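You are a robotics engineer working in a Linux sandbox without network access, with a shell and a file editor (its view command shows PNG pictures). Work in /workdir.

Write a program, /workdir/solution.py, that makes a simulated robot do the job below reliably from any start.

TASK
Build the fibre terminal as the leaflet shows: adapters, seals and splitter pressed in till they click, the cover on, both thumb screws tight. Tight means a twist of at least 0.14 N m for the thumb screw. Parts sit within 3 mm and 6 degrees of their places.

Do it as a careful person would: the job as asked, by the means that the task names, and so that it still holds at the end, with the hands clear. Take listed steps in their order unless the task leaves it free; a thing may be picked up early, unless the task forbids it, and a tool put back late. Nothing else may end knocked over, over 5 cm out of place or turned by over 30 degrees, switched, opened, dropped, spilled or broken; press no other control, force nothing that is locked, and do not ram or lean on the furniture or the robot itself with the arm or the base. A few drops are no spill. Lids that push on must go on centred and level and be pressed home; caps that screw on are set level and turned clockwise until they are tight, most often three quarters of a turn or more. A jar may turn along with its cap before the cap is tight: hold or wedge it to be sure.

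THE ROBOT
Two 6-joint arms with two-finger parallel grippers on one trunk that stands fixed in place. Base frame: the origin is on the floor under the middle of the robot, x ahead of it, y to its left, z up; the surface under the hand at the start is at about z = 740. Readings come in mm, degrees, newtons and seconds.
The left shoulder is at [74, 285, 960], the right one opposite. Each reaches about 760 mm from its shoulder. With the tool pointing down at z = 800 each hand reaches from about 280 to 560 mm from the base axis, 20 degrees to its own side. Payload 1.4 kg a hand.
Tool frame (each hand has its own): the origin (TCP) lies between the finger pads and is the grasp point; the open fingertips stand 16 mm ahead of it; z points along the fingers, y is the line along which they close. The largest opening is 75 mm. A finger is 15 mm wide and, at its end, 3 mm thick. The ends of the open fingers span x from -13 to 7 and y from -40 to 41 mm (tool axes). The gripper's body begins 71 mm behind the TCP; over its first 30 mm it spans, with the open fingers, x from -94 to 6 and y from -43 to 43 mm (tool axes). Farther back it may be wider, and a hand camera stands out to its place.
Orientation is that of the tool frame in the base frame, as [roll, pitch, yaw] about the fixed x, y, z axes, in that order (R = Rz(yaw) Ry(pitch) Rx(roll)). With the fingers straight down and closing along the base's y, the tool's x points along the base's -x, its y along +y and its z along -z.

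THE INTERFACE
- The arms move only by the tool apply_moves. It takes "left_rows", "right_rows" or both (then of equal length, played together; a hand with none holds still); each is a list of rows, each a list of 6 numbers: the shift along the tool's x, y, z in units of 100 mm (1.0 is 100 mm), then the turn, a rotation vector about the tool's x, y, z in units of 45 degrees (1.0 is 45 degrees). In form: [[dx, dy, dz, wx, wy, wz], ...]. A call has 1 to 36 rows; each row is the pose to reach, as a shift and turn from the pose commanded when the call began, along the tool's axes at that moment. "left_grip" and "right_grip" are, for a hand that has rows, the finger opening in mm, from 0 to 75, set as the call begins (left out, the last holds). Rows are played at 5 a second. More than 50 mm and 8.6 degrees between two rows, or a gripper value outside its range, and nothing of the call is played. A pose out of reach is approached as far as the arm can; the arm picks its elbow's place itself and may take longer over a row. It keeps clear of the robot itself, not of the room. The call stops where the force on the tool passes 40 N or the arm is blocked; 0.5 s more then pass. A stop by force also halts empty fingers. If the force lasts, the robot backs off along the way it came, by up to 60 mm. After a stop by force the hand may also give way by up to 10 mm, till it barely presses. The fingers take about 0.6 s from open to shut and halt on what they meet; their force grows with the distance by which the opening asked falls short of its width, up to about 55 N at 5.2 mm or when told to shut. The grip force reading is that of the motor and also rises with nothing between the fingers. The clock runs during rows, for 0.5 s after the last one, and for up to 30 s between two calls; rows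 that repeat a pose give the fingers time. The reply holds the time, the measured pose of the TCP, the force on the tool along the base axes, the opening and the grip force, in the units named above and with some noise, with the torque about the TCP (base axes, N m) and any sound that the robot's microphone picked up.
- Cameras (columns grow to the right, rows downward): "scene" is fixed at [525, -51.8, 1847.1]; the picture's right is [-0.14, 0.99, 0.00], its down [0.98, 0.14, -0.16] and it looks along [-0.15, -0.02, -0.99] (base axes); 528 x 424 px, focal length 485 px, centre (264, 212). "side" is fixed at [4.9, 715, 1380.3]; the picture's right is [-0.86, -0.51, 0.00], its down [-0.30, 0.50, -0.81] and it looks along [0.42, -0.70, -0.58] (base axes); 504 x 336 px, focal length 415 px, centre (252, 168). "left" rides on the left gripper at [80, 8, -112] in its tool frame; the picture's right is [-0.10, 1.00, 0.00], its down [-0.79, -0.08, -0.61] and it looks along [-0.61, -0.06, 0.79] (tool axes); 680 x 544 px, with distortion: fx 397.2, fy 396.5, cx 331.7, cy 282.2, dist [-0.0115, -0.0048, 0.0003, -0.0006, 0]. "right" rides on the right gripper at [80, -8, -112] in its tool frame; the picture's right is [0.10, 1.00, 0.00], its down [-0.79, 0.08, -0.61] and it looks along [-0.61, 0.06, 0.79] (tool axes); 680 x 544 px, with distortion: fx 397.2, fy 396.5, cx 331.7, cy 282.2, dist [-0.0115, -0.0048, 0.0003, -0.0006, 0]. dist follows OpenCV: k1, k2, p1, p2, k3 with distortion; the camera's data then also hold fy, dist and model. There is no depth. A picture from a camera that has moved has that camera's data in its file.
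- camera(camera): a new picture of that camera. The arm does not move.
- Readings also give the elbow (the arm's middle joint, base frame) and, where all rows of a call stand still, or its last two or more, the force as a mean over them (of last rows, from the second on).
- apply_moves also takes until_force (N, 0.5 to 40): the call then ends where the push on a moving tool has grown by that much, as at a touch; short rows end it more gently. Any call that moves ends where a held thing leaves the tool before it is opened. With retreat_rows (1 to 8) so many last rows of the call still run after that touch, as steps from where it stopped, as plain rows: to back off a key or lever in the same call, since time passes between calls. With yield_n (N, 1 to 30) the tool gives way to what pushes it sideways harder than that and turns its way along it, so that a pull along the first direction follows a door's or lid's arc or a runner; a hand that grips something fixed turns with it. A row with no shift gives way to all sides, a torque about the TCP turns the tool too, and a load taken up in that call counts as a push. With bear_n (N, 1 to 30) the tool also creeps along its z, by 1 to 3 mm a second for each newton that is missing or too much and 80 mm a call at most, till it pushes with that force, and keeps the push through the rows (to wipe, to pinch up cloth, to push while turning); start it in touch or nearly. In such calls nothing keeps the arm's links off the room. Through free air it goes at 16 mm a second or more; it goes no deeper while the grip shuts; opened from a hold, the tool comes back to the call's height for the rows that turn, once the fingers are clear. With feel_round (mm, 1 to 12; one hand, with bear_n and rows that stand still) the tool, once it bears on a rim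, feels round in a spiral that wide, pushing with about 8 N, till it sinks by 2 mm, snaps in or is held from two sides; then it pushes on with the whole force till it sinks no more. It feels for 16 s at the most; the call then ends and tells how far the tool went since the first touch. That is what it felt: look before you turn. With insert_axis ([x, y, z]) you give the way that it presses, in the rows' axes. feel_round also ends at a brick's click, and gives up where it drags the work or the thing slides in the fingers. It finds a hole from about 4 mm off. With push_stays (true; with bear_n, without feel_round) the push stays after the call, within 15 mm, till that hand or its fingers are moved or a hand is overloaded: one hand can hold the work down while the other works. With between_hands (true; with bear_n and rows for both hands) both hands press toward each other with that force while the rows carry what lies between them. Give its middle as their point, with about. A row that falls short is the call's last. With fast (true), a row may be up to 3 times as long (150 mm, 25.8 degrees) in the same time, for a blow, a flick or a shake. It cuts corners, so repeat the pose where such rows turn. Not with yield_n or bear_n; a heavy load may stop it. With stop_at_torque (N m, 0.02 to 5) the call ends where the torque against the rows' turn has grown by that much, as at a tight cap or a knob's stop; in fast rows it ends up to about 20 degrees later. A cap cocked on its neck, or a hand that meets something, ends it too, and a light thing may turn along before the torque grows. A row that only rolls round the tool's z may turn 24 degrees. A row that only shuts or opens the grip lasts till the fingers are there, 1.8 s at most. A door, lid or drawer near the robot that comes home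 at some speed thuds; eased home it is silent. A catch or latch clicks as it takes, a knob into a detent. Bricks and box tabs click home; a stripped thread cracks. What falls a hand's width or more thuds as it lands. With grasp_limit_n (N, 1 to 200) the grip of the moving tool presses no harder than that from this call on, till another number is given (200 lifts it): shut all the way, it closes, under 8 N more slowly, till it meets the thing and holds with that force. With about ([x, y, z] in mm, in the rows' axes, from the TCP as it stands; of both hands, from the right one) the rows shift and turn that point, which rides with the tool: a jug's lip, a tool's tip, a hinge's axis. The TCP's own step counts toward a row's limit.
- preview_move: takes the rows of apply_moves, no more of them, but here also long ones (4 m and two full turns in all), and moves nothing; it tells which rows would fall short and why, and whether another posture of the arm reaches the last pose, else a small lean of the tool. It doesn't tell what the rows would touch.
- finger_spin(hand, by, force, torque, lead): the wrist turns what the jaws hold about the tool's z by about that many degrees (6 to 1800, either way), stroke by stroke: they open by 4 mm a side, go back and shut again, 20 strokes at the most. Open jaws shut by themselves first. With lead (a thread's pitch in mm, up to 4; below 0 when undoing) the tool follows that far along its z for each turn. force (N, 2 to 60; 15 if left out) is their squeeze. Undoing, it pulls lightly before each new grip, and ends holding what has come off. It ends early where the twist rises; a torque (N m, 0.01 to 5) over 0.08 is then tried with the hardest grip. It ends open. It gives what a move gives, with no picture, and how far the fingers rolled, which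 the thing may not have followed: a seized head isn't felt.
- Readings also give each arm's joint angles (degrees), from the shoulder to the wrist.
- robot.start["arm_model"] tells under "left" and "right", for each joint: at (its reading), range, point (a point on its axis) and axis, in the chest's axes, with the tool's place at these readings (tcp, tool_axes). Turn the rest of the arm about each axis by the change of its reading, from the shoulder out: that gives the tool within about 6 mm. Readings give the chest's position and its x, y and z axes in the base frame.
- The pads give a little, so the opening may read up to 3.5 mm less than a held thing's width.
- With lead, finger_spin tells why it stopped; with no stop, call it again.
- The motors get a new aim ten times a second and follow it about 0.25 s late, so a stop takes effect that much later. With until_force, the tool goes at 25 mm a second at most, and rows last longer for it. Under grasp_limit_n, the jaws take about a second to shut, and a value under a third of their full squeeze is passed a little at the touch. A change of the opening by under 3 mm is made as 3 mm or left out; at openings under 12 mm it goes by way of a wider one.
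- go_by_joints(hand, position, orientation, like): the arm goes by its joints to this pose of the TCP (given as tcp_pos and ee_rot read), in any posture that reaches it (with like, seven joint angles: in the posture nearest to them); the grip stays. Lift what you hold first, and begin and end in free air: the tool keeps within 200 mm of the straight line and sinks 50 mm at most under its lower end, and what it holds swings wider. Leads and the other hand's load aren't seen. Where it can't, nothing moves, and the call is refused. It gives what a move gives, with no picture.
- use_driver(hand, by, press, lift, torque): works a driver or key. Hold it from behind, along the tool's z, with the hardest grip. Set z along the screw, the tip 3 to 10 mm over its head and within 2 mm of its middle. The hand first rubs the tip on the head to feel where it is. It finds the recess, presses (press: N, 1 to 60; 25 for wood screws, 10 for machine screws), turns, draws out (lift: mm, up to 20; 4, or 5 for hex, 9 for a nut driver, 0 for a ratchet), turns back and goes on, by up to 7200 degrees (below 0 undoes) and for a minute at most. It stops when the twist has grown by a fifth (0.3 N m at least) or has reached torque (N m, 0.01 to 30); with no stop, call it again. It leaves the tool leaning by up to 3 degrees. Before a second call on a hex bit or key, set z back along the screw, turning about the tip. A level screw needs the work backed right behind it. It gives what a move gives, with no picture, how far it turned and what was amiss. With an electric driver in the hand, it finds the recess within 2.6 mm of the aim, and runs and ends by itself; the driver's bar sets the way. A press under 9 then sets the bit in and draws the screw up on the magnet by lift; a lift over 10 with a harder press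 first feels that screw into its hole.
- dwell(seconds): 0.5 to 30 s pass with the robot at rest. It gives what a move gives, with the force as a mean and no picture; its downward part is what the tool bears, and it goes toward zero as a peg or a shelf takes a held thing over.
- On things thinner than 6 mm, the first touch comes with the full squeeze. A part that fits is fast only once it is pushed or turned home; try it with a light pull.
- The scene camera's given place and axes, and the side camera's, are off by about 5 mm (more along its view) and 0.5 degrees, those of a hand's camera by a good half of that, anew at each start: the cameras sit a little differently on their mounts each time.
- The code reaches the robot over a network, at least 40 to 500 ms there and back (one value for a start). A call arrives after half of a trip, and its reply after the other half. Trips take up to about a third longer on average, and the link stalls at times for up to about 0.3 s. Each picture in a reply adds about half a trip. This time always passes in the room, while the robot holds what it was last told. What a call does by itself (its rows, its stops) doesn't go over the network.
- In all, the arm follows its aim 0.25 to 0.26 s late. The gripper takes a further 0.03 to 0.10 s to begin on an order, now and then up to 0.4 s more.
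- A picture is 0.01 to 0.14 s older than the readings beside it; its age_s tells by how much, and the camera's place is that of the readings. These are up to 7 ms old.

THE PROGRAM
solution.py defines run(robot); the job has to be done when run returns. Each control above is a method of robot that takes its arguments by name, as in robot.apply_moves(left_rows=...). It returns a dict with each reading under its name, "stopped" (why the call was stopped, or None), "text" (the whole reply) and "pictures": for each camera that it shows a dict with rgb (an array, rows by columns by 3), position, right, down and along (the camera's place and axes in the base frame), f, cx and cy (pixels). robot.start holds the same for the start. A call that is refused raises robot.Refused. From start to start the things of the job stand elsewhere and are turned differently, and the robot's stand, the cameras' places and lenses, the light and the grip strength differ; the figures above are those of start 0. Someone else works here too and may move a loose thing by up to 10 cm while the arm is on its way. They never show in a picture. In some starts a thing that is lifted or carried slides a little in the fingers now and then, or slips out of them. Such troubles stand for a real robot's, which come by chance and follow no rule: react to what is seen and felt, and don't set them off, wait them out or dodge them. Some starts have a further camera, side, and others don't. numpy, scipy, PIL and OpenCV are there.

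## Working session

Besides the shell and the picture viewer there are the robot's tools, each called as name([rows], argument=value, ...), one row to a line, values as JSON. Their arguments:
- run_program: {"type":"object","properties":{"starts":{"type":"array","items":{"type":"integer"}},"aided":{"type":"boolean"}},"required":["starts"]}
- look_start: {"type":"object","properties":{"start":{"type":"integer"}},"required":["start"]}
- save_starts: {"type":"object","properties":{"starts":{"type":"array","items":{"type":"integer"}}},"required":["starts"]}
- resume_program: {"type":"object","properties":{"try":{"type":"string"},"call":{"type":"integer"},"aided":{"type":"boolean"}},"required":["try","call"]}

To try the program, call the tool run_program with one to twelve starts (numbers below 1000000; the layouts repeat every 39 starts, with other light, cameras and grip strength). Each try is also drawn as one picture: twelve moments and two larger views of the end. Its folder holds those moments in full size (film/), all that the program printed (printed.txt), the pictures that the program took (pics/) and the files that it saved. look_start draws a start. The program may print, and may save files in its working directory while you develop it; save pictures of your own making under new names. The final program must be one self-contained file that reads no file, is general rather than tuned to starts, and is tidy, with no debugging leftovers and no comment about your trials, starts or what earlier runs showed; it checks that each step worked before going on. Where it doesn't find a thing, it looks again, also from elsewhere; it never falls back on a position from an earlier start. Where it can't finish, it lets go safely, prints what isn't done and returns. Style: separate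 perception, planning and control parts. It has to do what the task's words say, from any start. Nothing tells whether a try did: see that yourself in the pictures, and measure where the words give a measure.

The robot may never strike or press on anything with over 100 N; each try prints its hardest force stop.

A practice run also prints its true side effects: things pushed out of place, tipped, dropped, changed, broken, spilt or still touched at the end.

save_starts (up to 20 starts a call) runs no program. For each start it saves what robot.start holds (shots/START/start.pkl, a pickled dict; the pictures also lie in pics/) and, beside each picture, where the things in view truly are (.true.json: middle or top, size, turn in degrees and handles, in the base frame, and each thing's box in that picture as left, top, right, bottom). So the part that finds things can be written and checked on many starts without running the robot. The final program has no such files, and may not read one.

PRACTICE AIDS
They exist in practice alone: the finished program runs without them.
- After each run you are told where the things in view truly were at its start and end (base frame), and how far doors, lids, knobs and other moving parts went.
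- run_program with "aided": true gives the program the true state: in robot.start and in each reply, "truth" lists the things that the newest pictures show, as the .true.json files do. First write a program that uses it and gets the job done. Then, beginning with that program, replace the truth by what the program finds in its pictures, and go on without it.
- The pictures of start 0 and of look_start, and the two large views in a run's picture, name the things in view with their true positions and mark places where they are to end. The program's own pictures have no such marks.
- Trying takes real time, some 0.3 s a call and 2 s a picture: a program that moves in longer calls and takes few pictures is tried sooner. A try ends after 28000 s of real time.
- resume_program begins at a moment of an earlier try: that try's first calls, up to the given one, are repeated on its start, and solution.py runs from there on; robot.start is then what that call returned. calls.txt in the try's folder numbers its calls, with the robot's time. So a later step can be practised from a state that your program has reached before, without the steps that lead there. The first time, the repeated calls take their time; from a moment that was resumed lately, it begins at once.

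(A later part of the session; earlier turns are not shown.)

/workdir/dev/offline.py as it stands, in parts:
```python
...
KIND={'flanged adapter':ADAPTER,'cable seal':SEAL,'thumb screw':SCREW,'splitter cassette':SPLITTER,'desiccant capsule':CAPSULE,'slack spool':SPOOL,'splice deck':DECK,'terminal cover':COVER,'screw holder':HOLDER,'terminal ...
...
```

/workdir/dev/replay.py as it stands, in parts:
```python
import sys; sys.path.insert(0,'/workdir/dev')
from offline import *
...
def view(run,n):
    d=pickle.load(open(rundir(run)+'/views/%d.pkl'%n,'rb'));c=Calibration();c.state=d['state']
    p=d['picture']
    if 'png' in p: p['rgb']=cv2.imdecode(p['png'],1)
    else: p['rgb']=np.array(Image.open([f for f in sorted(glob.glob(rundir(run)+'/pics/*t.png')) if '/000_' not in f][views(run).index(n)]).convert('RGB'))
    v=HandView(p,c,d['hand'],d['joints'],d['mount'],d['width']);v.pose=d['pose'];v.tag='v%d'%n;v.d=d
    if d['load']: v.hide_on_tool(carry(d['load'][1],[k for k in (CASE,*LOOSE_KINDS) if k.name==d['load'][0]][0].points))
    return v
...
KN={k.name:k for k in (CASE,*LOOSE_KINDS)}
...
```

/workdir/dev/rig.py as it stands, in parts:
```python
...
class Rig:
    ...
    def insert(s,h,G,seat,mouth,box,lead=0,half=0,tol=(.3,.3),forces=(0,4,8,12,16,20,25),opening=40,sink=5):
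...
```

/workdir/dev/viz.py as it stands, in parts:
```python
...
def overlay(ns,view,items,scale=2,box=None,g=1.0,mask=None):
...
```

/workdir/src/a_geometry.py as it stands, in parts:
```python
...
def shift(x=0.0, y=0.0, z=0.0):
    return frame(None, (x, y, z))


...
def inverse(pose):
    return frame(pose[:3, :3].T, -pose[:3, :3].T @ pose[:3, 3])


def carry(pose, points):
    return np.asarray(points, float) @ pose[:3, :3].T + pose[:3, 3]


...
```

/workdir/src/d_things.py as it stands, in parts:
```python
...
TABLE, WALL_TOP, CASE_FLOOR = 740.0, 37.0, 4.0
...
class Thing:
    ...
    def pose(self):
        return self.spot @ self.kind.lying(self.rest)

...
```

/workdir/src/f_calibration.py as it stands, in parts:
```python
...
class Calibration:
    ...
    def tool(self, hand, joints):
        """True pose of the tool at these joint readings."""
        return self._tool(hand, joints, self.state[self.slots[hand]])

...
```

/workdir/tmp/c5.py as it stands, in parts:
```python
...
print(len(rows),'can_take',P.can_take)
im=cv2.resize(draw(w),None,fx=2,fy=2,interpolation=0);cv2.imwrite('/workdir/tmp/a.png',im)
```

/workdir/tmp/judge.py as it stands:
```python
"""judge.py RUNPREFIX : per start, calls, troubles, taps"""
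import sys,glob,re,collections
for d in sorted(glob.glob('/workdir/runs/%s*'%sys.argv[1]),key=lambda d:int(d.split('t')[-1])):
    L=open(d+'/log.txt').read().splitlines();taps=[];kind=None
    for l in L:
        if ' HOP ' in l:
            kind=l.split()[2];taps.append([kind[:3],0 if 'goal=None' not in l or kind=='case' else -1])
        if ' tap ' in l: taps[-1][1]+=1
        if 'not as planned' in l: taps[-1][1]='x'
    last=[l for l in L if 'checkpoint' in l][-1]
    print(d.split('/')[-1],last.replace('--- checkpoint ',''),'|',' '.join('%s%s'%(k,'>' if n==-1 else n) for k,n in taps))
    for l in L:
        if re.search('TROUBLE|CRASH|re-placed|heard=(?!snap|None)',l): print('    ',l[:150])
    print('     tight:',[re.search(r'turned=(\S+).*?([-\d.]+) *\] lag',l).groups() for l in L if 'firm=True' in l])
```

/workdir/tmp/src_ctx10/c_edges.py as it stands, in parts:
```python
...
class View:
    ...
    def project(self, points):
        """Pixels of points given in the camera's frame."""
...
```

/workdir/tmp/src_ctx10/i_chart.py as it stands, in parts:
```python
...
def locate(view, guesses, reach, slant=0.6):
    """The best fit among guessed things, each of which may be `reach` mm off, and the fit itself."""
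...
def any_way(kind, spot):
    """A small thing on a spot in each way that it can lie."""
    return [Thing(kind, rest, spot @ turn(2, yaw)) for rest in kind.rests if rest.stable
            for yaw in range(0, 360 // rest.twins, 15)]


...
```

run_program(starts=[13,15,16,17,20,21], aided=true)

```text
start 13: the program ran to its end; ended at 1591 s after 1014 calls; force stops 0; side effects: none; picture: runs/038_start13/film.png
truly, at the start (base frame, mm): terminal case middle [494.0, -93.0, 758.0], turned 143.0 degrees; slack spool middle [415.0, -315.0, 749.0], turned -93.0 degrees; desiccant capsule middle [301.0, -359.0, 749.0], turned -103.0 degrees; splice deck middle [336.0, 184.0, 746.0], turned 85.0 degrees; terminal cover middle [516.0, 282.0, 757.0], turned -36.0 degrees; flanged adapter middle [506.0, -416.0, 745.0], turned 110.0 degrees; flanged adapter middle [325.0, -120.0, 745.0], turned -153.0 degrees; flanged adapter middle [333.0, -300.0, 745.0], turned 126.0 degrees; flanged adapter middle [466.0, -241.0, 745.0], turned 51.0 degrees; cable seal middle [336.0, -445.0, 746.0], turned 164.0 degrees; cable seal middle [616.0, -330.0, 746.0], turned 168.0 degrees; splitter cassette middle [695.0, -379.0, 748.0], turned -119.0 degrees; thumb screw middle [362.0, 61.0, 750.0], turned -27.0 degrees; thumb screw middle [433.0, 68.0, 750.0], turned 24.0 degrees; screw holder middle [330.0, -40.0, 749.0], turned -90.0 degrees
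truly, at the end (base frame, mm): terminal case middle [448.0, -100.0, 758.0], turned -90.0 degrees; slack spool middle [433.0, -76.0, 753.0], turned -48.0 degrees; desiccant capsule middle [434.0, -135.0, 753.0], turned 167.0 degrees; splice deck middle [448.0, -100.0, 769.0], turned 90.0 degrees; terminal cover middle [448.0, -100.0, 787.0], turned -90.0 degrees; flanged adapter middle [382.0, -83.0, 772.0], turned -90.0 degrees; flanged adapter middle [382.0, -119.0, 772.0], turned -89.0 degrees; flanged adapter middle [382.0, -47.0, 772.0], turned -90.0 degrees; flanged adapter middle [383.0, -155.0, 772.0], turned 90.0 degrees; cable seal middle [516.0, -160.0, 768.0], turned -90.0 degrees; cable seal middle [516.0, -40.0, 768.0], turned 91.0 degrees; splitter cassette middle [484.0, -100.0, 752.0], turned -90.0 degrees; thumb screw middle [447.0, -32.0, 783.0], turned 28.0 degrees; thumb screw middle [448.0, -168.0, 783.0], turned 149.0 degrees
The terminal is built.

start 15: the program ran to its end; ended at 2090 s after 1070 calls; force stops 0; side effects: none; picture: runs/038_start15/film.png
truly, at the start (base frame, mm): terminal case middle [585.0, 38.0, 758.0], turned 97.0 degrees; slack spool middle [681.0, -414.0, 749.0], turned 19.0 degrees; desiccant capsule middle [585.0, -235.0, 749.0], turned 72.0 degrees; splice deck middle [453.0, 257.0, 746.0], turned 49.0 degrees; terminal cover middle [649.0, 278.0, 757.0], turned -77.0 degrees; flanged adapter middle [516.0, -295.0, 745.0], turned -39.0 degrees; flanged adapter middle [505.0, -186.0, 745.0], turned -92.0 degrees; flanged adapter middle [573.0, -127.0, 745.0], turned -62.0 degrees; flanged adapter middle [457.0, -378.0, 745.0], turned -142.0 degrees; cable seal middle [477.0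, -139.0, 746.0], turned -33.0 degrees; cable seal middle [658.0, -97.0, 746.0], turned 30.0 degrees; splitter cassette middle [592.0, -413.0, 748.0], turned -85.0 degrees; thumb screw middle [448.0, 32.0, 750.0], turned -54.0 degrees; thumb screw middle [412.0, 83.0, 750.0], turned 144.0 degrees; screw holder middle [430.0, -40.0, 749.0], turned -90.0 degrees
truly, at the end (base frame, mm): terminal case middle [477.0, -220.0, 758.0], turned 104.0 degrees; slack spool middle [496.0, -240.0, 753.0], turned 49.0 degrees; desiccant capsule middle [482.0, -184.0, 753.0], turned -66.0 degrees; splice deck middle [476.0, -220.0, 769.0], turned 105.0 degrees; terminal cover middle [476.0, -220.0, 787.0], turned 105.0 degrees; flanged adapter middle [544.0, -221.0, 772.0], turned 104.0 degrees; flanged adapter middle [526.0, -152.0, 772.0], turned 104.0 degrees; flanged adapter middle [553.0, -256.0, 772.0], turned 104.0 degrees; flanged adapter middle [535.0, -186.0, 772.0], turned -76.0 degrees; cable seal middle [395.0, -179.0, 768.0], turned 104.0 degrees; cable seal middle [425.0, -295.0, 768.0], turned -76.0 degrees; splitter cassette middle [442.0, -229.0, 752.0], turned 105.0 degrees; thumb screw middle [493.0, -286.0, 783.0], turned 134.0 degrees; thumb screw middle [460.0, -154.0, 783.0], turned 77.0 degrees; blue test plug middle [487.0, 682.0, 745.0], turned -180.0 degrees; orange test plug middle [559.0, 682.0, 745.0], turned -180.0 degrees
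The terminal is built.

start 16: the program ran to its end; ended at 1975 s after 1120 calls; force stops 0; side effects: none; picture: runs/038_start16/film.png
truly, at the start (base frame, mm): terminal case middle [530.0, -39.0, 758.0], turned -73.0 degrees; slack spool middle [608.0, -263.0, 749.0], turned 150.0 degrees; desiccant capsule middle [298.0, -84.0, 749.0], turned -82.0 degrees; splice deck middle [319.0, 276.0, 746.0], turned 91.0 degrees; terminal cover middle [505.0, 343.0, 757.0], turned 164.0 degrees; flanged adapter middle [533.0, -372.0, 745.0], turned 142.0 degrees; flanged adapter middle [444.0, -292.0, 745.0], turned 150.0 degrees; flanged adapter middle [373.0, -147.0, 745.0], turned 116.0 degrees; flanged adapter middle [291.0, -276.0, 745.0], turned 22.0 degrees; cable seal middle [494.0, 153.0, 746.0], turned 50.0 degrees; cable seal middle [323.0, -350.0, 746.0], turned -76.0 degrees; splitter cassette middle [385.0, -344.0, 748.0], turned -2.0 degrees; thumb screw middle [578.0, 208.0, 750.0], turned 152.0 degrees; thumb screw middle [382.0, -244.0, 750.0], turned 159.0 degrees; screw holder middle [330.0, 10.0, 749.0], turned -90.0 degrees
truly, at the end (base frame, mm): terminal case middle [427.0, -96.0, 758.0], turned -122.0 degrees; slack spool middle [428.0, -68.0, 753.0], turned 164.0 degrees; desiccant capsule middle [397.0, -117.0, 753.0], turned -99.0 degrees; splice deck middle [427.0, -95.0, 769.0], turned -122.0 degrees; terminal cover middle [427.0, -95.0, 787.0], turned 58.0 degrees; flanged adapter middle [343.0, -107.0, 772.0], turned 58.0 degrees; flanged adapter middle [400.0, -15.0, 772.0], turned -122.0 degrees; flanged adapter middle [381.0, -46.0, 772.0], turned 58.0 degrees; flanged adapter middle [362.0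, -77.0, 772.0], turned 58.0 degrees; cable seal middle [517.0, -81.0, 768.0], turned 58.0 degrees; cable seal middle [453.0, -183.0, 768.0], turned 58.0 degrees; splitter cassette middle [457.0, -115.0, 752.0], turned 58.0 degrees; thumb screw middle [391.0, -153.0, 783.0], turned 17.0 degrees; thumb screw middle [463.0, -38.0, 783.0], turned 13.0 degrees
The terminal is built.

start 17: the program ran to its end; ended at 2005 s after 1042 calls; force stops 0; side effects: none; picture: runs/038_start17/film.png
truly, at the start (base frame, mm): terminal case middle [490.0, -40.0, 758.0], turned -90.0 degrees; slack spool middle [564.0, -210.0, 749.0], turned -119.0 degrees; desiccant capsule middle [334.0, -206.0, 749.0], turned -107.0 degrees; splice deck middle [382.0, 184.0, 746.0], turned 99.0 degrees; terminal cover middle [531.0, 217.0, 757.0], turned -95.0 degrees; flanged adapter middle [299.0, -346.0, 745.0], turned 90.0 degrees; flanged adapter middle [520.0, -297.0, 745.0], turned 4.0 degrees; flanged adapter middle [487.0, -202.0, 745.0], turned -57.0 degrees; flanged adapter middle [424.0, -194.0, 745.0], turned -31.0 degrees; cable seal middle [620.0, 66.0, 746.0], turned -140.0 degrees; cable seal middle [593.0, -289.0, 746.0], turned -144.0 degrees; splitter cassette middle [444.0, -334.0, 748.0], turned -63.0 degrees; thumb screw middle [599.0, -60.0, 750.0], turned 16.0 degrees; thumb screw middle [460.0, -250.0, 750.0], turned -78.0 degrees; screw holder middle [330.0, -40.0, 749.0], turned -90.0 degrees
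truly, at the end (base frame, mm): terminal case middle [439.0, -17.0, 758.0], turned -78.0 degrees; slack spool middle [420.0, 3.0, 753.0], turned -92.0 degrees; desiccant capsule middle [432.0, -53.0, 753.0], turned -171.0 degrees; splice deck middle [438.0, -17.0, 769.0], turned 102.0 degrees; terminal cover middle [439.0, -17.0, 787.0], turned 102.0 degrees; flanged adapter middle [379.0, -48.0, 772.0], turned -78.0 degrees; flanged adapter middle [387.0, -84.0, 772.0], turned 102.0 degrees; flanged adapter middle [372.0, -13.0, 772.0], turned 102.0 degrees; flanged adapter middle [364.0, 22.0, 772.0], turned 102.0 degrees; cable seal middle [519.0, -61.0, 768.0], turned -78.0 degrees; cable seal middle [493.0, 56.0, 768.0], turned 102.0 degrees; splitter cassette middle [474.0, -10.0, 752.0], turned -78.0 degrees; thumb screw middle [425.0, 49.0, 783.0], turned 34.0 degrees; thumb screw middle [453.0, -84.0, 783.0], turned 172.0 degrees; red test plug middle [315.0, 682.0, 745.0], turned -180.0 degrees; blue test plug middle [387.0, 682.0, 745.0], turned -180.0 degrees
The terminal is built.

start 20: the program ran to its end; ended at 1634 s after 983 calls; force stops 0; side effects: none; picture: runs/038_start20/film.png
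truly, at the start (base frame, mm): terminal case middle [504.0, 46.0, 758.0], turned -179.0 degrees; slack spool middle [539.0, -227.0, 749.0], turned 169.0 degrees; desiccant capsule middle [350.0, -248.0, 749.0], turned 88.0 degrees; splice deck middle [316.0, 367.0, 746.0], turned 89.0 degrees; terminal cover middle [471.0, 324.0, 757.0], turned -62.0 degrees; flanged adapter middle [541.0, -324.0, 745.0], turned 100.0 degrees; flanged adapter middle [484.0, -294.0, 745.0], turned 47.0 degrees; flanged adapter middle [487.0, -354.0, 745.0], turned -58.0 degrees; flanged adapter middle [306.0, -330.0, 745.0], turned 42.0 degrees; cable seal middle [416.0, 165.0, 746.0], turned 150.0 degrees; cable seal middle [663.0, -151.0, 746.0], turned -72.0 degrees; splitter cassette middle [528.0, -102.0, 748.0], turned -53.0 degrees; thumb screw middle [304.0, -72.0, 750.0], turned -91.0 degrees; thumb screw middle [330.0, -138.0, 750.0], turned -92.0 degrees; screw holder middle [330.0, 60.0, 749.0], turned -90.0 degrees; leaflet middle [736.0, 132.0, 873.0], turned -92.0 degrees
truly, at the end (base frame, mm): terminal case middle [340.0, -110.0, 758.0], turned -91.0 degrees; slack spool middle [327.0, -86.0, 753.0], turned 108.0 degrees; desiccant capsule middle [326.0, -144.0, 753.0], turned 13.0 degrees; splice deck middle [340.0, -110.0, 769.0], turned -91.0 degrees; terminal cover middle [340.0, -110.0, 787.0], turned -90.0 degrees; flanged adapter middle [275.0, -127.0, 772.0], turned 89.0 degrees; flanged adapter middle [276.0, -56.0, 772.0], turned 89.0 degrees; flanged adapter middle [276.0, -92.0, 772.0], turned 89.0 degrees; flanged adapter middle [275.0, -163.0, 772.0], turned 89.0 degrees; cable seal middle [408.0, -171.0, 768.0], turned -90.0 degrees; cable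 seal middle [409.0, -51.0, 768.0], turned -91.0 degrees; splitter cassette middle [376.0, -111.0, 752.0], turned -91.0 degrees; thumb screw middle [341.0, -42.0, 783.0], turned -44.0 degrees; thumb screw middle [340.0, -178.0, 783.0], turned 82.0 degrees; red test plug middle [315.0, 782.0, 745.0], turned -180.0 degrees; blue test plug middle [387.0, 782.0, 745.0], turned -180.0 degrees
The terminal is built.

start 21: the program ran to its end; ended at 1877 s after 1143 calls; force stops 0; side effects: none; picture: runs/038_start21/film.png
truly, at the start (base frame, mm): terminal case middle [527.0, -114.0, 758.0], turned 82.0 degrees; slack spool middle [539.0, -387.0, 749.0], turned -4.0 degrees; desiccant capsule middle [652.0, -365.0, 749.0], turned -152.0 degrees; splice deck middle [346.0, 231.0, 746.0], turned -102.0 degrees; terminal cover middle [524.0, 177.0, 757.0], turned 12.0 degrees; flanged adapter middle [539.0, -324.0, 745.0], turned -78.0 degrees; flanged adapter middle [550.0, -447.0, 745.0], turned 109.0 degrees; flanged adapter middle [392.0, -468.0, 745.0], turned -167.0 degrees; flanged adapter middle [602.0, -269.0, 745.0], turned 81.0 degrees; cable seal middle [403.0, -292.0, 746.0], turned 64.0 degrees; cable seal middle [298.0, -323.0, 746.0], turned 135.0 degrees; splitter cassette middle [356.0, -368.0, 748.0], turned -103.0 degrees; thumb screw middle [412.0, -210.0, 750.0], turned 109.0 degrees; thumb screw middle [340.0, -225.0, 750.0], turned 54.0 degrees; screw holder middle [330.0, -40.0, 749.0], turned -90.0 degrees
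truly, at the end (base frame, mm): terminal case middle [428.0, -61.0, 758.0], turned 92.0 degrees; slack spool middle [444.0, -85.0, 753.0], turned 27.0 degrees; desiccant capsule middle [441.0, -27.0, 753.0], turned -90.0 degrees; splice deck middle [429.0, -61.0, 769.0], turned 92.0 degrees; terminal cover middle [428.0, -61.0, 787.0], turned -88.0 degrees; flanged adapter middle [494.0, -77.0, 772.0], turned 92.0 degrees; flanged adapter middle [493.0, -41.0, 772.0], turned -88.0 degrees; flanged adapter middle [496.0, -113.0, 772.0], turned -88.0 degrees; flanged adapter middle [492.0, -5.0, 772.0], turned 92.0 degrees; cable seal middle [358.0, -4.0, 768.0], turned -88.0 degrees; cable seal middle [362.0, -124.0, 768.0], turned 92.0 degrees; splitter cassette middle [392.0, -63.0, 752.0], turned -88.0 degrees; thumb screw middle [431.0, -129.0, 783.0], turned 157.0 degrees; thumb screw middle [426.0, 7.0, 783.0], turned 36.0 degrees
The terminal is built.
```

```bash
cd /workdir; python tmp/judge.py 038 | cut -c1-260 | head -40; ls runs/038_start13 runs/038_start13/film | head -40; cut -c1-40 tmp/all3.txt | tr '\n' ';' | sed -E 's/ [a-z]{3}:[^;]*//g'
```

```text
038_start13 1009 t=1582.8 real=2394.35 cpu=206.12 mb=547 | cas0 adax ada1 ada1 ada1 ada1 sea> sea1 sea> sea> sea1 cap1 spo1 spl> spl1 dec2 cov1 scrx scrx scr2 scr4
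     tight: [('2250.0', '0.29'), ('2250.0', '0.29')]
038_start15 1065 t=2079.0 real=2662.47 cpu=236.65 mb=490 | ada> cap> sea> ada> cas0 ada1 ada1 ada2 ada> ada1 sea> sea4 sea> sea> sea1 cap2 spo> spo1 spl> spl1 dec> dec1 cov> cov2 scr1 scr3
     tight: [('2235.0', '0.34'), ('2235.0', '0.3')]
038_start16 1115 t=1965.9 real=2833.92 cpu=304.73 mb=484 | ada> cas0 ada1 ada1 ada1 adax ada1 sea> sea> sea1 sea> sea> sea1 cap1 spo1 spl1 dec1 cov> cov3 scr> scr1 scr> scr1
     tight: [('2227.5', '0.32'), ('2235.0', '0.28')]
038_start17 1037 t=1994.8 real=2684.03 cpu=221.94 mb=407 | cas0 ada1 ada1 ada2 ada1 sea> sea6 sea> sea5 cap3 spo1 spl2 dec1 cov2 scrx scrx scr1 scr> scr1
     tight: [('2190.0', '0.28'), ('2250.0', '0.29')]
038_start20 978 t=1625.8 real=2431.72 cpu=355.04 mb=410 | scr> scr> cas0 ada2 ada1 ada2 ada1 sea> sea1 sea> sea1 cap1 spo1 spl1 dec1 cov0 cov1 scrx scrx scrx scrx scrx scr> scr1 scr> scr1
     515 TROUBLE the left arm stopped short: stopped in row 6 (left hand): the held thing left the tool; the commanded pose is now the measured one
     tight: [('2190.0', '0.3'), ('2235.0', '0.31')]
038_start21 1138 t=1868.8 real=2748.32 cpu=307.38 mb=498 | cas0 ada1 ada1 ada1 ada> ada1 sea> sea1 sea> sea> sea2 cap> cap6 spo1 spl1 dec1 cov2 scr> scr1 scr> scr3
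     tight: [('2235.0', '0.31'), ('2310.0', '0.3')]
runs/038_start13:
calls.txt
ckpt
film
film.png
log.txt
pics
printed.txt
solution.py
views

runs/038_start13/film:
00_0s.png
01_34s.png
02_115s.png
03_165s.png
04_264s.png
05_371s.png
06_567s.png
07_780s.png
08_964s.png
09_1136s.png
10_1402s.png
11_1591s.png
38 3 ok n 21 t 169;37 3 ok n 18 t 422;36 3 ok n 21 t 256;35 3 ok n 24 t 223;34 3 ok n 19 t 100;33 3 ok n 17 t 99;32 3 ok n 22 t 260;31 3 ok n 20 t 90;30 3 ok n 20 t 146;29 3 ok n 23 t 149;28 3 ok n 23 t 136;27 3 ok n 21 t 116;26 3 ok n 21 t 138;25 3 ok n 24 t 166;24 3 ok n 21 t 111;23 3 ok n 24 t 110;22 3 ok n 18 t 65;21 3 ok n 20 t 119;20 3 ok n 20 t 92;
```

View /workdir/runs/038_start20/film.png

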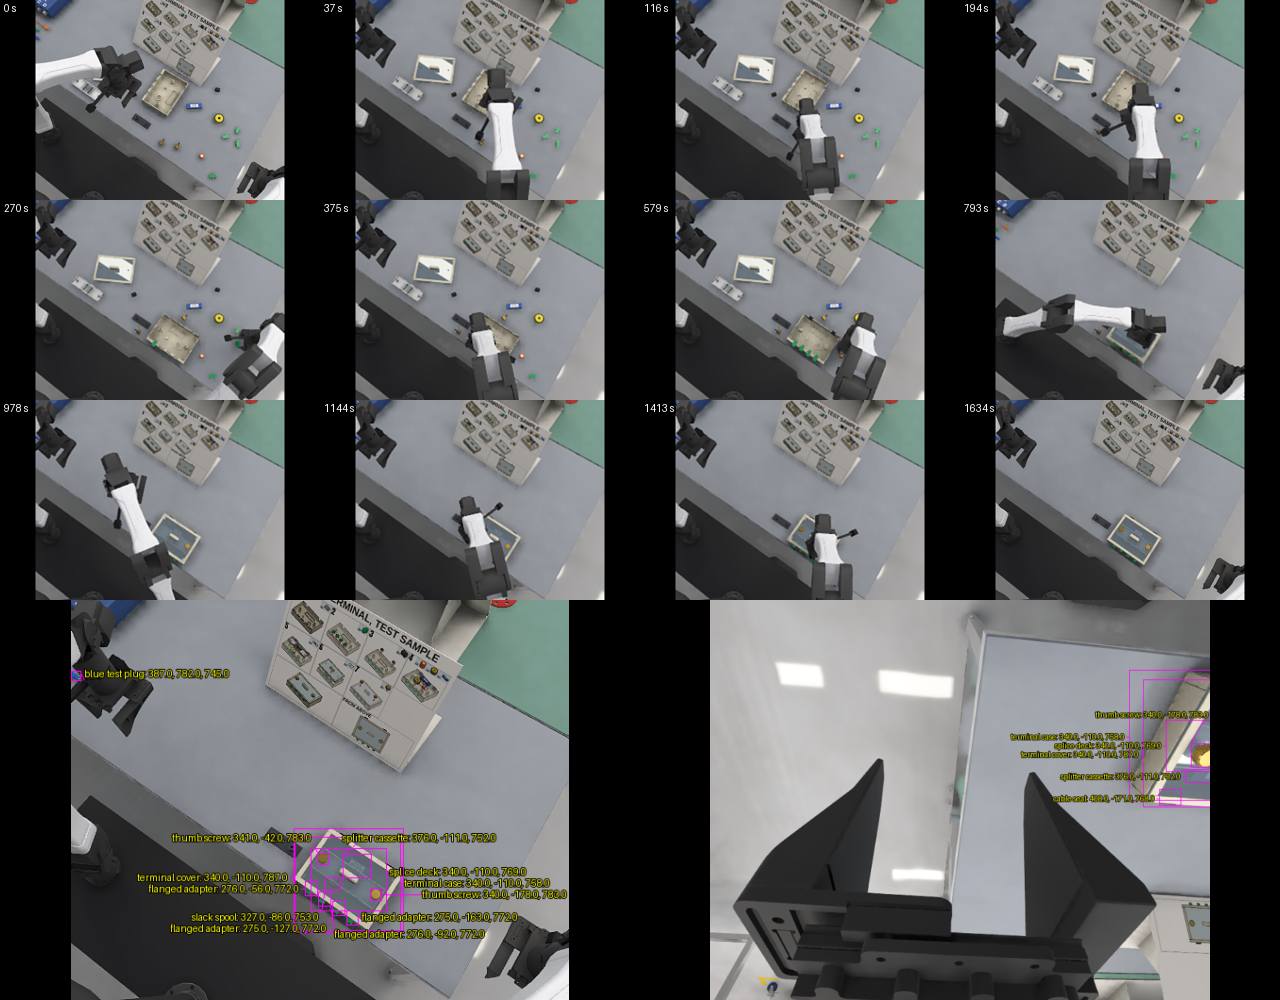

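```bash
cd /workdir && g(){ awk -v a=$2 -v b=$3 '$1+0>=a && $1+0<=b' runs/$1/log.txt | grep -v -E "^[0-9]+ (--- |case |held )" | sed -E 's/ +/ /g; s/\[ /[/g; s/ \]/]/g' | cut -c1-${W:-170}; }; g 038_start20 505 530 | head -14; grep -n "HOP screw" runs/038_start20/log.txt | sed -n 3p | cut -c1-20; g 038_start20 560 620 | grep -E "HOP|exam|not as|saw screw" | head -30
```

```text
505 in seat deck q=0.91 n=219 off=[-0.52 -0.53 -0.04 -0.06 -0.17 -0.16] top=0.23
505 HOP cover left cost=0.73 at=[470.32 329.12 751.52] rolls=[0 0] tilt=12.0 askew=False goal=0 to=[339.05 -104.29]
507 examined cover 0 at=[471.11 325.55 752.89] yaw=118.04 q=0.9 moved=[0.8 -3.56 1.38]
512 examined cover 0 at=[471.01 327.33 752.53] yaw=118.36 q=0.89 moved=[-0.11 1.78 -0.36]
514 gripped cover width=13.6 due=14 off=[-0.4 -0.03 -1.16 -0.06 -0.01 0.1]
515 REPLY heard=None stopped=stopped in row 6 (left hand): the held thing left the tool; the commanded pose is now the measured one
515 TROUBLE the left arm stopped short: stopped in row 6 (left hand): the held thing left the tool; the commanded pose is now the measured one
520 saw cover 0 at=[469.66 327.39 752.54] yaw=118.75 q=0.89 d=4.35 old=None
520 HOP cover left cost=1.51 at=[469.66 327.39 752.54] rolls=[0 0] tilt=12.0 askew=False goal=0 to=[339.46 -103.49]
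522 examined cover 0 at=[469.11 326.38 752.21] yaw=118.72 q=0.91 moved=[-0.56 -1.01 -0.33]
527 examined cover 0 at=[469.83 326.72 752.45] yaw=118.71 q=0.87 moved=[0.72 0.34 0.24]
378:565 HOP screw ri
565 HOP screw right cost=1.3 at=[280.05 40.32 751.66] rolls=[90 0] tilt=35.0 askew=False goal=1 to=[337.91 -172.67]
569 examined screw 90 at=[279.31 40.73 751.79] yaw=-0.29 q=0.62 moved=[-0.74 0.41 0.13]
572 examined screw 90 at=[279.36 39.68 750.89] yaw=-3.81 q=0.43 moved=[0.05 -1.06 -0.9]
573 not as planned
573 HOP screw left cost=2.5 at=[447.83 -90.57 751.95] rolls=[90 0] tilt=35.0 askew=False goal=0 to=[340.07 -37.28]
577 examined screw 90 at=[448.04 -89.86 750.5] yaw=-104.15 q=0.57 moved=[0.21 0.71 -1.45]
582 examined screw 90 at=[448.53 -90.37 751.02] yaw=-101.22 q=0.16 moved=[0.5 -0.51 0.52]
583 not as planned
591 saw screw 90 at=[279.18 40.27 749.96] yaw=2.5 q=0.76 d=3.77 old=None
591 saw screw 90 at=[447.11 -90.97 750.22] yaw=-104.53 q=0.56 d=3.85 old=None
591 HOP screw right cost=2.1 at=[279.18 40.27 749.96] rolls=[90 0] tilt=35.0 askew=False goal=1 to=[338.81 -172.54]
595 examined screw 64 at=[278.35 41.8 750.] yaw=38.27 q=0.66 moved=[-0.83 1.53 0.04]
595 not as planned
595 HOP screw right cost=1.08 at=[278.35 41.8 750.] rolls=[64 0] tilt=19.0 askew=False goal=1 to=[338.81 -172.54]
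597 examined screw 90 at=[279.35 41.69 750.94] yaw=0.25 q=0.93 moved=[1. -0.11 0.94]
597 not as planned
597 HOP screw right cost=2.9 at=[279.35 41.69 750.94] rolls=[90 0] tilt=35.0 askew=False goal=1 to=[338.81 -172.54]
599 examined screw 90 at=[278.9 40.69 751.47] yaw=0.19 q=0.64 moved=[-0.46 -1. 0.53]
602 examined screw 90 at=[278.69 39.88 750.89] yaw=-0.74 q=0.44 moved=[-0.21 -0.81 -0.58]
603 not as planned
603 HOP screw right cost=3.12 at=[447.11 -90.97 750.22] rolls=[90 90] tilt=0.0 askew=False goal=None to=[450. -210.]
605 examined screw 90 at=[446.83 -90.25 751.47] yaw=-103.91 q=0.9 moved=[-0.27 0.72 1.25]
610 examined screw 90 at=[446.46 -90.11 752.63] yaw=-104.16 q=0.9 moved=[-0.37 0.14 1.16]
```

```bash
cd /workdir && python tmp/s9.py seal 038; python tmp/s9.py capsule 038 037;  python tmp/s9.py screw 038 037; grep -E " tap | deeper | pressed |HOP" runs/038_start17/log.txt | sed -E 's/ +/ /g' | awk '/HOP/{p=($3=="seal"||$3=="capsule")} p' | cut -c1-110
```

```text
038_start13 tilt 0.0 taps 1 err [-2.5  0.1 -0.9] sight [ 0.8  0.1 -0.6]
038_start13 tilt 12.0 taps 1 err [-3.1 -1.2  0.2] sight [ 0.9  0.1 -0.5]
038_start15 tilt 0.0 taps 4 err [-0.8 -0.  -0.2] sight [ 0.8  0.1 -0.6]
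038_start15 tilt 0.0 taps 1 err [-1.   0.3 -0.2] sight [ 0.8  0.  -0.6]
038_start16 tilt 0.0 taps 1 err [-0.9 -0.7 -0.9] sight [ 0.8  0.1 -0.7]
038_start16 tilt 12.0 taps 1 err [-1.1  1.5 -0.4] sight [ 0.9  0.1 -0.5]
038_start17 tilt 12.0 taps 6 err [-4.7  0.3  0.7] sight [ 0.9 -0.  -0.5]
038_start17 tilt -24.0 taps 5 err [-0.1 -0.1 -1.2] sight [ 0.5  0.1 -0.9]
038_start20 tilt 0.0 taps 1 err [-0.9 -0.2  0.3] sight [ 0.8  0.  -0.6]
038_start20 tilt 0.0 taps 1 err [-1.7 -0.1  0.1] sight [ 0.8  0.1 -0.6]
038_start21 tilt 0.0 taps 1 err [-1.4 -0.3 -0.2] sight [ 0.8  0.  -0.6]
038_start21 tilt 0.0 taps 2 err [-2.   0.5 -0.8] sight [ 0.8  0.1 -0.6]
037_start10 tilt 0.0 taps 2 err [-1.  -0.   0.7] sight [ 0.5  0.2 -0.9]
037_start4 tilt 0.0 taps 1 err [-0.7 -0.3  1.2] sight [ 0.5  0.2 -0.9]
037_start7 tilt 0.0 taps 1 err [-0.7 -1.2  0.4] sight [ 0.5  0.2 -0.9]
037_start8 tilt 0.0 taps 1 err [-1.6  0.5 -0.3] sight [ 0.5  0.2 -0.9]
038_start13 tilt 0.0 taps 1 err [-0.   1.   0.8] sight [ 0.5  0.2 -0.9]
038_start15 tilt 0.0 taps 2 err [-0.5 -0.9  1.6] sight [ 0.5 -0.1 -0.9]
038_start16 tilt 0.0 taps 1 err [-1.2  1.1  0.1] sight [ 0.5 -0.2 -0.9]
038_start17 tilt 0.0 taps 3 err [-0.6 -0.4  0.4] sight [ 0.5  0.2 -0.9]
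038_start20 tilt 0.0 taps 1 err [-0.4 -0.6  0.9] sight [ 0.5  0.2 -0.9]
038_start21 tilt 0.0 taps 6 err [-0.8 -0.3  0.7] sight [ 0.4  0.3 -0.9]
037_start10 tilt 35.0 taps 7 err [-0.2 -1.1 -2.6] sight [-0.  -0.3 -0.9]
037_start10 tilt 40.0 taps 1 err [-0.8 -1.5 -2.4] sight [-0.  -0.3 -1. ]
037_start4 tilt 40.0 taps 1 err [ 0.8 -1.2 -1.1] sight [ 0.2 -0.2 -1. ]
037_start4 tilt 40.0 taps 1 err [-0.9 -1.  -1.9] sight [-0.3 -0.  -1. ]
037_start7 tilt 35.0 taps 1 err [-1.2 -2.  -1.5] sight [-0.3 -0.2 -0.9]
037_start7 tilt 40.0 taps 1 err [ 1.5 -0.2 -1.1] sight [ 0.2 -0.1 -1. ]
037_start8 tilt 35.0 taps 1 err [ 0.5 -0.8 -0.3] sight [ 0.3 -0.1 -1. ]
037_start8 tilt 45.0 taps 1 err [-0.6 -1.1 -0.6] sight [-0.2 -0.  -1. ]
038_start13 tilt 35.0 taps 2 err [-1.2 -4.4 -1. ] sight [-0.3 -0.2 -0.9]
038_start13 tilt 35.0 taps 4 err [-0.   1.4 -1.5] sight [ 0.3 -0.  -0.9]
038_start15 tilt 40.0 taps 1 err [ 0.3 -0.2 -0.9] sight [ 0.2 -0.2 -1. ]
038_start15 tilt 35.0 taps 3 err [ 0.6 -1.  -0.5] sight [ 0.  -0.3 -1. ]
038_start16 tilt 40.0 taps 1 err [-0.7 -1.7 -1.5] sight [-0.1 -0.3 -1. ]
038_start16 tilt 40.0 taps 1 err [ 1.3 -0.8 -1.4] sight [-0.1 -0.2 -1. ]
038_start17 tilt 35.0 taps 1 err [-0.4  0.3 -0.5] sight [-0.3  0.  -0.9]
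038_start17 tilt 40.0 taps 1 err [-0.8 -0.9 -1.5] sight [-0.2 -0.1 -1. ]
038_start20 tilt 40.0 taps 1 err [-0.1 -1.1 -0.9] sight [-0.3  0.  -1. ]
038_start20 tilt 40.0 taps 1 err [ 0.4 -0.8 -0.5] sight [ 0.2 -0.1 -1. ]
038_start21 tilt 40.0 taps 1 err [ 0.7  1.2 -1. ] sight [ 0.2 -0.1 -1. ]
038_start21 tilt 40.0 taps 3 err [-1.3  0.7 -0.6] sight [-0.2 -0.2 -1. ]
240 HOP seal right cost=3.78 at=[ 596.08 -288.57 748.37] rolls=[90 0] tilt=40.0 askew=False goal=None to=[ 310
260 HOP seal left cost=0.44 at=[ 312.86 -121.88 748.83] rolls=[0 0] tilt=12.0 askew=False goal=0 to=[489.32 58
283 tap nudge=[3.7 0. ] after=[ 3.53 0.55 -1.05]
288 tap nudge=[3.7 0.99] after=[ 3.83 1.61 -0.2 ]
297 tap nudge=[ 3.7 -0.99] after=[ 3.63 -1.65 -0.46]
304 tap nudge=[5.1 0.5] after=[ 5.64 1.32 -0.46]
312 tap nudge=[ 2.3 -0.5] after=[ 2.14 -0.95 -0.64]
317 tap nudge=[ 5.1 -0.5] after=[ 4.62 -1.13 -4.14]
325 pressed offset=[ 2.22 -1.3 -1.76] clicked=True entered=True
328 HOP seal left cost=7.85 at=[619.02 67.03 746.58] rolls=[90 0] tilt=40.0 askew=False goal=None to=[310. 110
343 HOP seal right cost=3.38 at=[312.79 112.04 748.44] rolls=[0 0] tilt=-24.0 askew=False goal=0 to=[519.28 -5
365 tap nudge=[3.7 0. ] after=[ 4.61 -0.42 -2.5 ]
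373 pressed offset=[ 0.52 2.5 17.68] clicked=False entered=False
381 tap nudge=[3.7 0.99] after=[3.09 0.45 0.95]
388 tap nudge=[ 3.7 -0.99] after=[ 3.74 -2.32 -2.55]
396 pressed offset=[-1.09 0.41 18.63] clicked=False entered=False
404 tap nudge=[5.1 0.5] after=[ 5.7 -0.55 -3.42]
412 pressed offset=[-0.3 1.32 17.13] clicked=False entered=False
417 tap nudge=[ 2.3 -0.5] after=[ 1.41 -0.84 -3.97]
426 pressed offset=[-1.67 -0.97 0.16] clicked=True entered=True
429 HOP capsule right cost=0.0 at=[ 335.63 -206.55 748.87] rolls=[0 0] tilt=0.0 askew=False goal=0 to=[433.1 -
449 tap nudge=[0. 0.] after=[ 0.16 -0.61 -3.14]
450 deeper after=[ 0.18 -0.77 -3.67]
459 tap nudge=[0. 1.21] after=[ 0.35 0.28 -3.23]
460 deeper after=[ 0.3 0.01 -3.56]
465 tap nudge=[ 0. -1.21] after=[ 0.85 -0.76 -3.34]
466 deeper after=[ 0.49 -1.66 -6.74]
470 pressed offset=[ 0.68 -0.35 -0.75] clicked=False entered=True
```

```bash
cd /workdir && cat > tmp/b3.py <<'E'
import sys; sys.path.insert(0,'/workdir/dev')
from replay import *
# b3.py kind RUN:n ... : crop round the true thing of this kind nearest to the tool, with the fit drawn
k=KN[sys.argv[1]];ims=[]
for a in sys.argv[2:]:
    run,n=a.split(':');v=view(run,int(n));tool=v.pose@inverse(v.mount)
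    t=min((t for t in v.d['truth'] if KIND.get(t['name']) is k),key=lambda t:np.linalg.norm(t['centre']-tool[:3,3]))
    new,fit=locate(v,any_way(k,shift(*t['centre'][:2],TABLE)),6)
    c=v.project(carry(fit.pose,k.points)).mean(0);r=70
    for mark in (0,1):
        im=overlay(vars(offline),v,[(k.shape,fit.pose)]*mark,2,(c[0]-r,c[1]-r,c[0]+r,c[1]+r),0.9);cv2.putText(im,'%s q%.2f n%d r%d'%(n,fit.quality,fit.count,new.rest.roll),(3,16),0,0.55,(0,0,255));ims.append(cv2.resize(im,(280,280)))
while len(ims)%4: ims.append(ims[0]*0)
cv2.imwrite('/workdir/tmp/a.png',np.vstack([np.hstack(ims[k:k+4]) for k in range(0,len(ims),4)]))
E
grep -h "examined screw" runs/03[78]*/log.txt | awk '{for(i=1;i<=NF;i++) if($i~/^q=/) print substr($i,3)}' | sort -n | tr '\n' ' '; grep -H "examined screw" runs/03[78]*/log.txt | grep -E "q=0\.[0-5]" | sed -E 's/ +/ /g' | cut -c1-100;  python tmp/b3.py screw 038_start20:569 038_start20:572 038_start20:577 038_start20:582 038_start20:595 038_start20:602; cat src/c_edges.py | sed -n 1,198p
```

```text
0.16 0.43 0.44 0.57 0.62 0.64 0.66 0.81 0.82 0.85 0.85 0.86 0.86 0.87 0.87 0.87 0.87 0.87 0.88 0.88 0.88 0.88 0.88 0.88 0.89 0.89 0.89 0.89 0.89 0.89 0.89 0.89 0.89 0.89 0.89 0.89 0.89 0.89 0.9 0.9 0.9 0.9 0.9 0.9 0.9 0.9 0.9 0.9 0.9 0.9 0.9 0.9 0.9 0.91 0.91 0.91 0.91 0.91 0.91 0.91 0.91 0.91 0.91 0.91 0.91 0.91 0.91 0.91 0.91 0.91 0.91 0.92 0.92 0.92 0.92 0.92 0.92 0.92 0.92 0.92 0.92 0.92 0.92 0.92 0.92 0.92 0.92 0.92 0.93 0.93 0.93 0.93 0.93 0.93 0.93 0.93 0.93 0.93 0.93 0.93 0.93 0.94 0.94 0.94 0.94 0.94 0.94 0.94 0.96 0.96 runs/038_start20/log.txt:572 examined screw 90 at=[279.36 39.68 750.89] yaw=-3.81 q=0.43 moved=[ 0.0
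runs/038_start20/log.txt:577 examined screw 90 at=[448.04 -89.86 750.5 ] yaw=-104.15 q=0.57 moved=[ 
runs/038_start20/log.txt:582 examined screw 90 at=[448.53 -90.37 751.02] yaw=-101.22 q=0.16 moved=[ 
runs/038_start20/log.txt:602 examined screw 90 at=[278.69 39.88 750.89] yaw=-0.74 q=0.44 moved=[-0.2
# =============================================================================
# Perception: fitting edge models to pictures
# =============================================================================


class View:
    """One picture with its lens, and a mask of what the hand hides in it."""

    def __init__(self, picture):
        self.rgb = np.asarray(picture["rgb"], np.float32)
        self.smooth = cv2.GaussianBlur(self.rgb, (0, 0), 0.6)
        self.focal = np.array([picture["f"], picture.get("fy", picture["f"])], float)
        self.centre = np.array([picture["cx"], picture["cy"]], float) - 0.5
        self.lens = np.array(picture.get("dist", np.zeros(5)), float)
        axes = np.column_stack([picture["right"], picture["down"], picture["along"]])
        u, _, vt = np.linalg.svd(axes)
        self.pose = frame(u @ vt, picture["position"])
        self.hidden = np.zeros(self.rgb.shape[:2], np.uint8)

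    def project(self, points):
        """Pixels of points given in the camera's frame."""
        xy = points[..., :2] / np.maximum(points[..., 2:], 1.0)
        x, y = xy[..., 0], xy[..., 1]
        r2 = np.minimum(x * x + y * y, 3.0)
        k1, k2, p1, p2, k3 = self.lens
        radial = 1 + r2 * (k1 + r2 * (k2 + r2 * k3))
        bent = np.stack([x * radial + 2 * p1 * x * y + p2 * (r2 + 2 * x * x),
                         y * radial + p1 * (r2 + 2 * y * y) + 2 * p2 * x * y], -1)
        return bent * self.focal + self.centre

    def hide(self, points, border=3, mask=None):
        """Mask the convex outline of points given in the camera's frame."""
        mask = self.hidden if mask is None else mask
        hull = cv2.convexHull(np.clip(self.project(points), -3000, 3000).round().astype(np.int32))
        cv2.fillConvexPoly(mask, hull, 1)
        if border:
            cv2.polylines(mask, [hull], True, 1, 2 * border + 1)

    def shows(self, pixels, mask=None, border=4):
        mask = self.hidden if mask is None else mask
        rows, cols = mask.shape
        inside = np.all((pixels >= border) & (pixels < [cols - border, rows - border]), -1)
        at = np.clip(pixels.round().astype(int), 0, [cols - 1, rows - 1])
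        return inside & (mask[at[..., 1], at[..., 0]] == 0)

    def colours(self, pixels):
        grid = np.asarray(pixels, np.float32).reshape(len(pixels), -1, 2)
        found = cv2.remap(self.smooth, grid, None, cv2.INTER_LINEAR, borderMode=cv2.BORDER_REPLICATE)
        return found.reshape(*np.shape(pixels)[:-1], 3)


@dataclass
class Edges:
    """Edge samples of a shape as one camera sees them."""
    points: np.ndarray
    tangents: np.ndarray
    inward: np.ndarray
    contrast: np.ndarray
    index: np.ndarray

    def only(self, keep):
        return Edges(*(a[keep] for a in (self.points, self.tangents, self.inward, self.contrast, self.index)))

    def in_picture(self, view, pose):
        """Points in the camera's frame, their pixels, and the normals toward each edge's own face."""
        points = carry(pose, self.points)
        pixels = view.project(points)
        along = unit(view.project(points + 0.2 * self.tangents @ pose[:3, :3].T) - pixels)
        normals = np.c_[-along[:, 1], along[:, 0]]
        side = view.project(points + 0.2 * self.inward @ pose[:3, :3].T) - pixels
        return points, pixels, normals * np.where(np.sum(side * normals, 1) < 0, -1, 1)[:, None]


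def visible_edges(view, shape, pose):
    """The edges of `shape` at `pose` (in the camera's frame) that show, with the colour step due at each."""
    eye = inverse(pose)[:3, 3]
    up = pose[:3, :3].T @ view.pose[2, :3]
    points, tangents, normal_a, normal_b, inward_a, inward_b, colour_a, colour_b, style = shape.samples(eye)
    by_hue, creases, hollow = style.T > 0
    sight = unit(eye - points)
    facing_a, facing_b = np.sum(normal_a * sight, 1), np.sum(normal_b * sight, 1)
    front_a, front_b = facing_a > 0, facing_b > 0
    lit_a = colour_a * (0.68 + 0.32 * normal_a @ up)[:, None]
    lit_b = colour_b * (0.68 + 0.32 * normal_b @ up)[:, None]
    own = np.where(front_a[:, None], lit_a, lit_b)
    other = np.where((front_a & front_b)[:, None], lit_b, TABLE_COLOUR)
    inward = np.where(front_a[:, None], inward_a, inward_b)
    step = own - other
    step -= (by_hue * step.mean(1))[:, None]
    grazing = front_a & front_b & (np.minimum(facing_a, facing_b) < 0.12)
    keep = (front_a | front_b) & ~grazing & (np.linalg.norm(step, axis=1) > 7)
    keep &= creases | (front_a != front_b) | np.all(normal_a == normal_b, 1)
    keep &= np.abs(np.sum(tangents * sight, 1)) < 0.95
    in_camera = carry(pose, points)
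    keep &= (in_camera[:, 2] > 30) & view.shows(view.project(in_camera))
    keep[keep] = ~shape.blocks(points[keep], sight[keep])
    outline = keep & ~hollow & (front_a != front_b)
    keep[outline] = ~shape.blocks(points[outline], -sight[outline])
    return Edges(points, tangents, inward, unit(step), np.arange(len(points))).only(keep)


def edge_responses(view, pixels, normals, contrast, offsets):
    """Strength of the due colour step at offsets along each normal, in [0, 1), and its raw size."""
    along = np.c_[normals[:, 1], -normals[:, 0]]
    line = pixels[:, None] + offsets[None, :, None] * normals[:, None]
    colours = sum(view.colours(line + k * along[:, None]) for k in (-1.2, 0, 1.2)) / 3
    slope = np.gradient(np.einsum("nkc,nc->nk", colours, contrast), offsets, axis=1)
    relative = np.maximum(slope, 0) / (colours.mean(2) + 25)
    return relative / (relative + 0.025), slope


def match_edges(view, pixels, normals, contrast, reach):
    """Offset along each normal to the likeliest edge within `reach` pixels, and its strength."""
    offsets = np.arange(-np.ceil(reach) - 1, np.ceil(reach) + 1.1, 0.5)
    strength, slope = edge_responses(view, pixels, normals, contrast, offsets)
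    peak = (slope[:, 1:-1] >= slope[:, :-2]) & (slope[:, 1:-1] > slope[:, 2:])
    nearness = np.exp(-0.5 * (offsets[1:-1] / (0.6 * reach + 0.5)) ** 2)
    merit = peak * strength[:, 1:-1] ** 2 * nearness
    best, rows = merit.argmax(1) + 1, np.arange(len(pixels))
    before, at, after = (slope[rows, best + k] for k in (-1, 0, 1))
    fine = np.clip(0.5 * (before - after) / np.minimum(before - 2 * at + after, -1e-6), -0.5, 0.5)
    return offsets[best] + 0.5 * fine, np.where(merit.max(1) > 0, strength[rows, best], 0)


def edge_jacobian(view, pose, edges, points, normals):
    """How far each edge moves along its normal per unit of the shape's own twist."""
    lens = np.c_[normals * view.focal, -np.sum(normals * view.focal * points[:, :2], 1) / points[:, 2]]
    by_shift = (lens / points[:, 2:]) @ pose[:3, :3]
    return np.c_[by_shift, np.radians(np.cross(edges.points, by_shift))]


@dataclass
class Fit:
    pose: np.ndarray
    cov: np.ndarray
    quality: float
    count: int


def refine(view, shape, start, prior, cov, reaches):
    """Pull the shape's pose from `start` onto the picture's edges, held by the prior and its covariance."""
    pose, belief = start, np.linalg.inv(cov)
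    for reach in reaches:
        edges = visible_edges(view, shape, pose)
        if len(edges.points) < 12:
            return Fit(prior, cov, 0.0, 0)
        _, pixels, normals = edges.in_picture(view, pose)
        offsets, strength = match_edges(view, pixels, normals, edges.contrast, reach)
        found = pixels + offsets[:, None] * normals
        noise = 0.35 * np.sqrt(max(len(pixels) / 25, 1))
        for _ in range(4):
            points = carry(pose, edges.points)
            miss = np.sum((found - view.project(points)) * normals, 1)
            weight = strength ** 2 / (1 + (miss / (0.35 * reach)) ** 2) / noise ** 2
            jac = edge_jacobian(view, pose, edges, points, normals)
            info = jac.T @ (jac * weight[:, None]) + belief
            pull = jac.T @ (weight * miss) - belief @ to_twist(inverse(prior) @ pose)
            pose = pose @ from_twist(np.linalg.solve(info, pull))
    quality = np.mean(np.minimum(strength / 0.5, 1) * np.exp(-0.5 * (miss / 0.8) ** 2))
    return Fit(pose, np.linalg.inv(info), float(quality), len(miss))


def slide(view, shape, pose, reach, keep=1, flat=False):
    """The best few poses that shift the shape by up to `reach` pixels, with their scores.

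    It is shifted across the picture, or if flat, along its own x and y.
    """
    edges = visible_edges(view, shape, pose)
    if len(edges.points) < 12:
        return []
    edges = edges.only(np.linspace(0, len(edges.points) - 1, min(len(edges.points), 220)).astype(int))
    points, pixels, normals = edges.in_picture(view, pose)
    middle, reach = points.mean(0), int(np.ceil(reach))
    pixel = middle[2] / view.focal
    levers = edge_jacobian(view, pose, edges, points, normals)[:, :2] * pixel if flat else normals
    steps = np.arange(-reach, reach + 0.1, 1.0 if reach < 15 else 2.0)
    moves = np.stack(np.meshgrid(steps, steps), -1)
    across = (moves @ levers.T).round().astype(int)
    span = np.abs(across).max() + 1
    strength, _ = edge_responses(view, pixels, normals, edges.contrast, np.arange(-span, span + 1.0))
    strength = cv2.dilate(strength.astype(np.float32), np.ones((1, 3), np.uint8))
    score = strength[np.arange(len(pixels)), across + span].mean(-1).astype(np.float32)
    tops = np.argwhere(score >= cv2.dilate(score, np.ones((5, 5), np.uint8)))
    found = []
    for at in sorted(map(tuple, tops), key=lambda at: -score[at])[:keep]:
        move = np.r_[moves[at] * pixel, 0]
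        swing = np.degrees(np.cross(unit(middle), unit(middle + move)))
        found.append((float(score[at]), pose @ shift(*move) if flat else from_twist(np.r_[0, 0, 0, swing]) @ pose))
    return found


def search(view, shape, guesses, cov, reach, tries=3, flat=False):
    """Best fit from any of the guessed poses, each of which may be `reach` pixels off."""
    keep = 1 if len(guesses) > 8 else 2
    starts = [(*start, guess) for guess in guesses for start in slide(view, shape, guess, reach, keep, flat)]
    starts.sort(key=lambda start: -start[0])
    fits = [refine(view, shape, pose, guess, cov, (6, 4, 2.5, 1.5, 1.5)) for _, pose, guess in starts[:tries]]
    return max(fits, key=lambda fit: fit.quality, default=Fit(guesses[0], cov, 0.0, 0))
```

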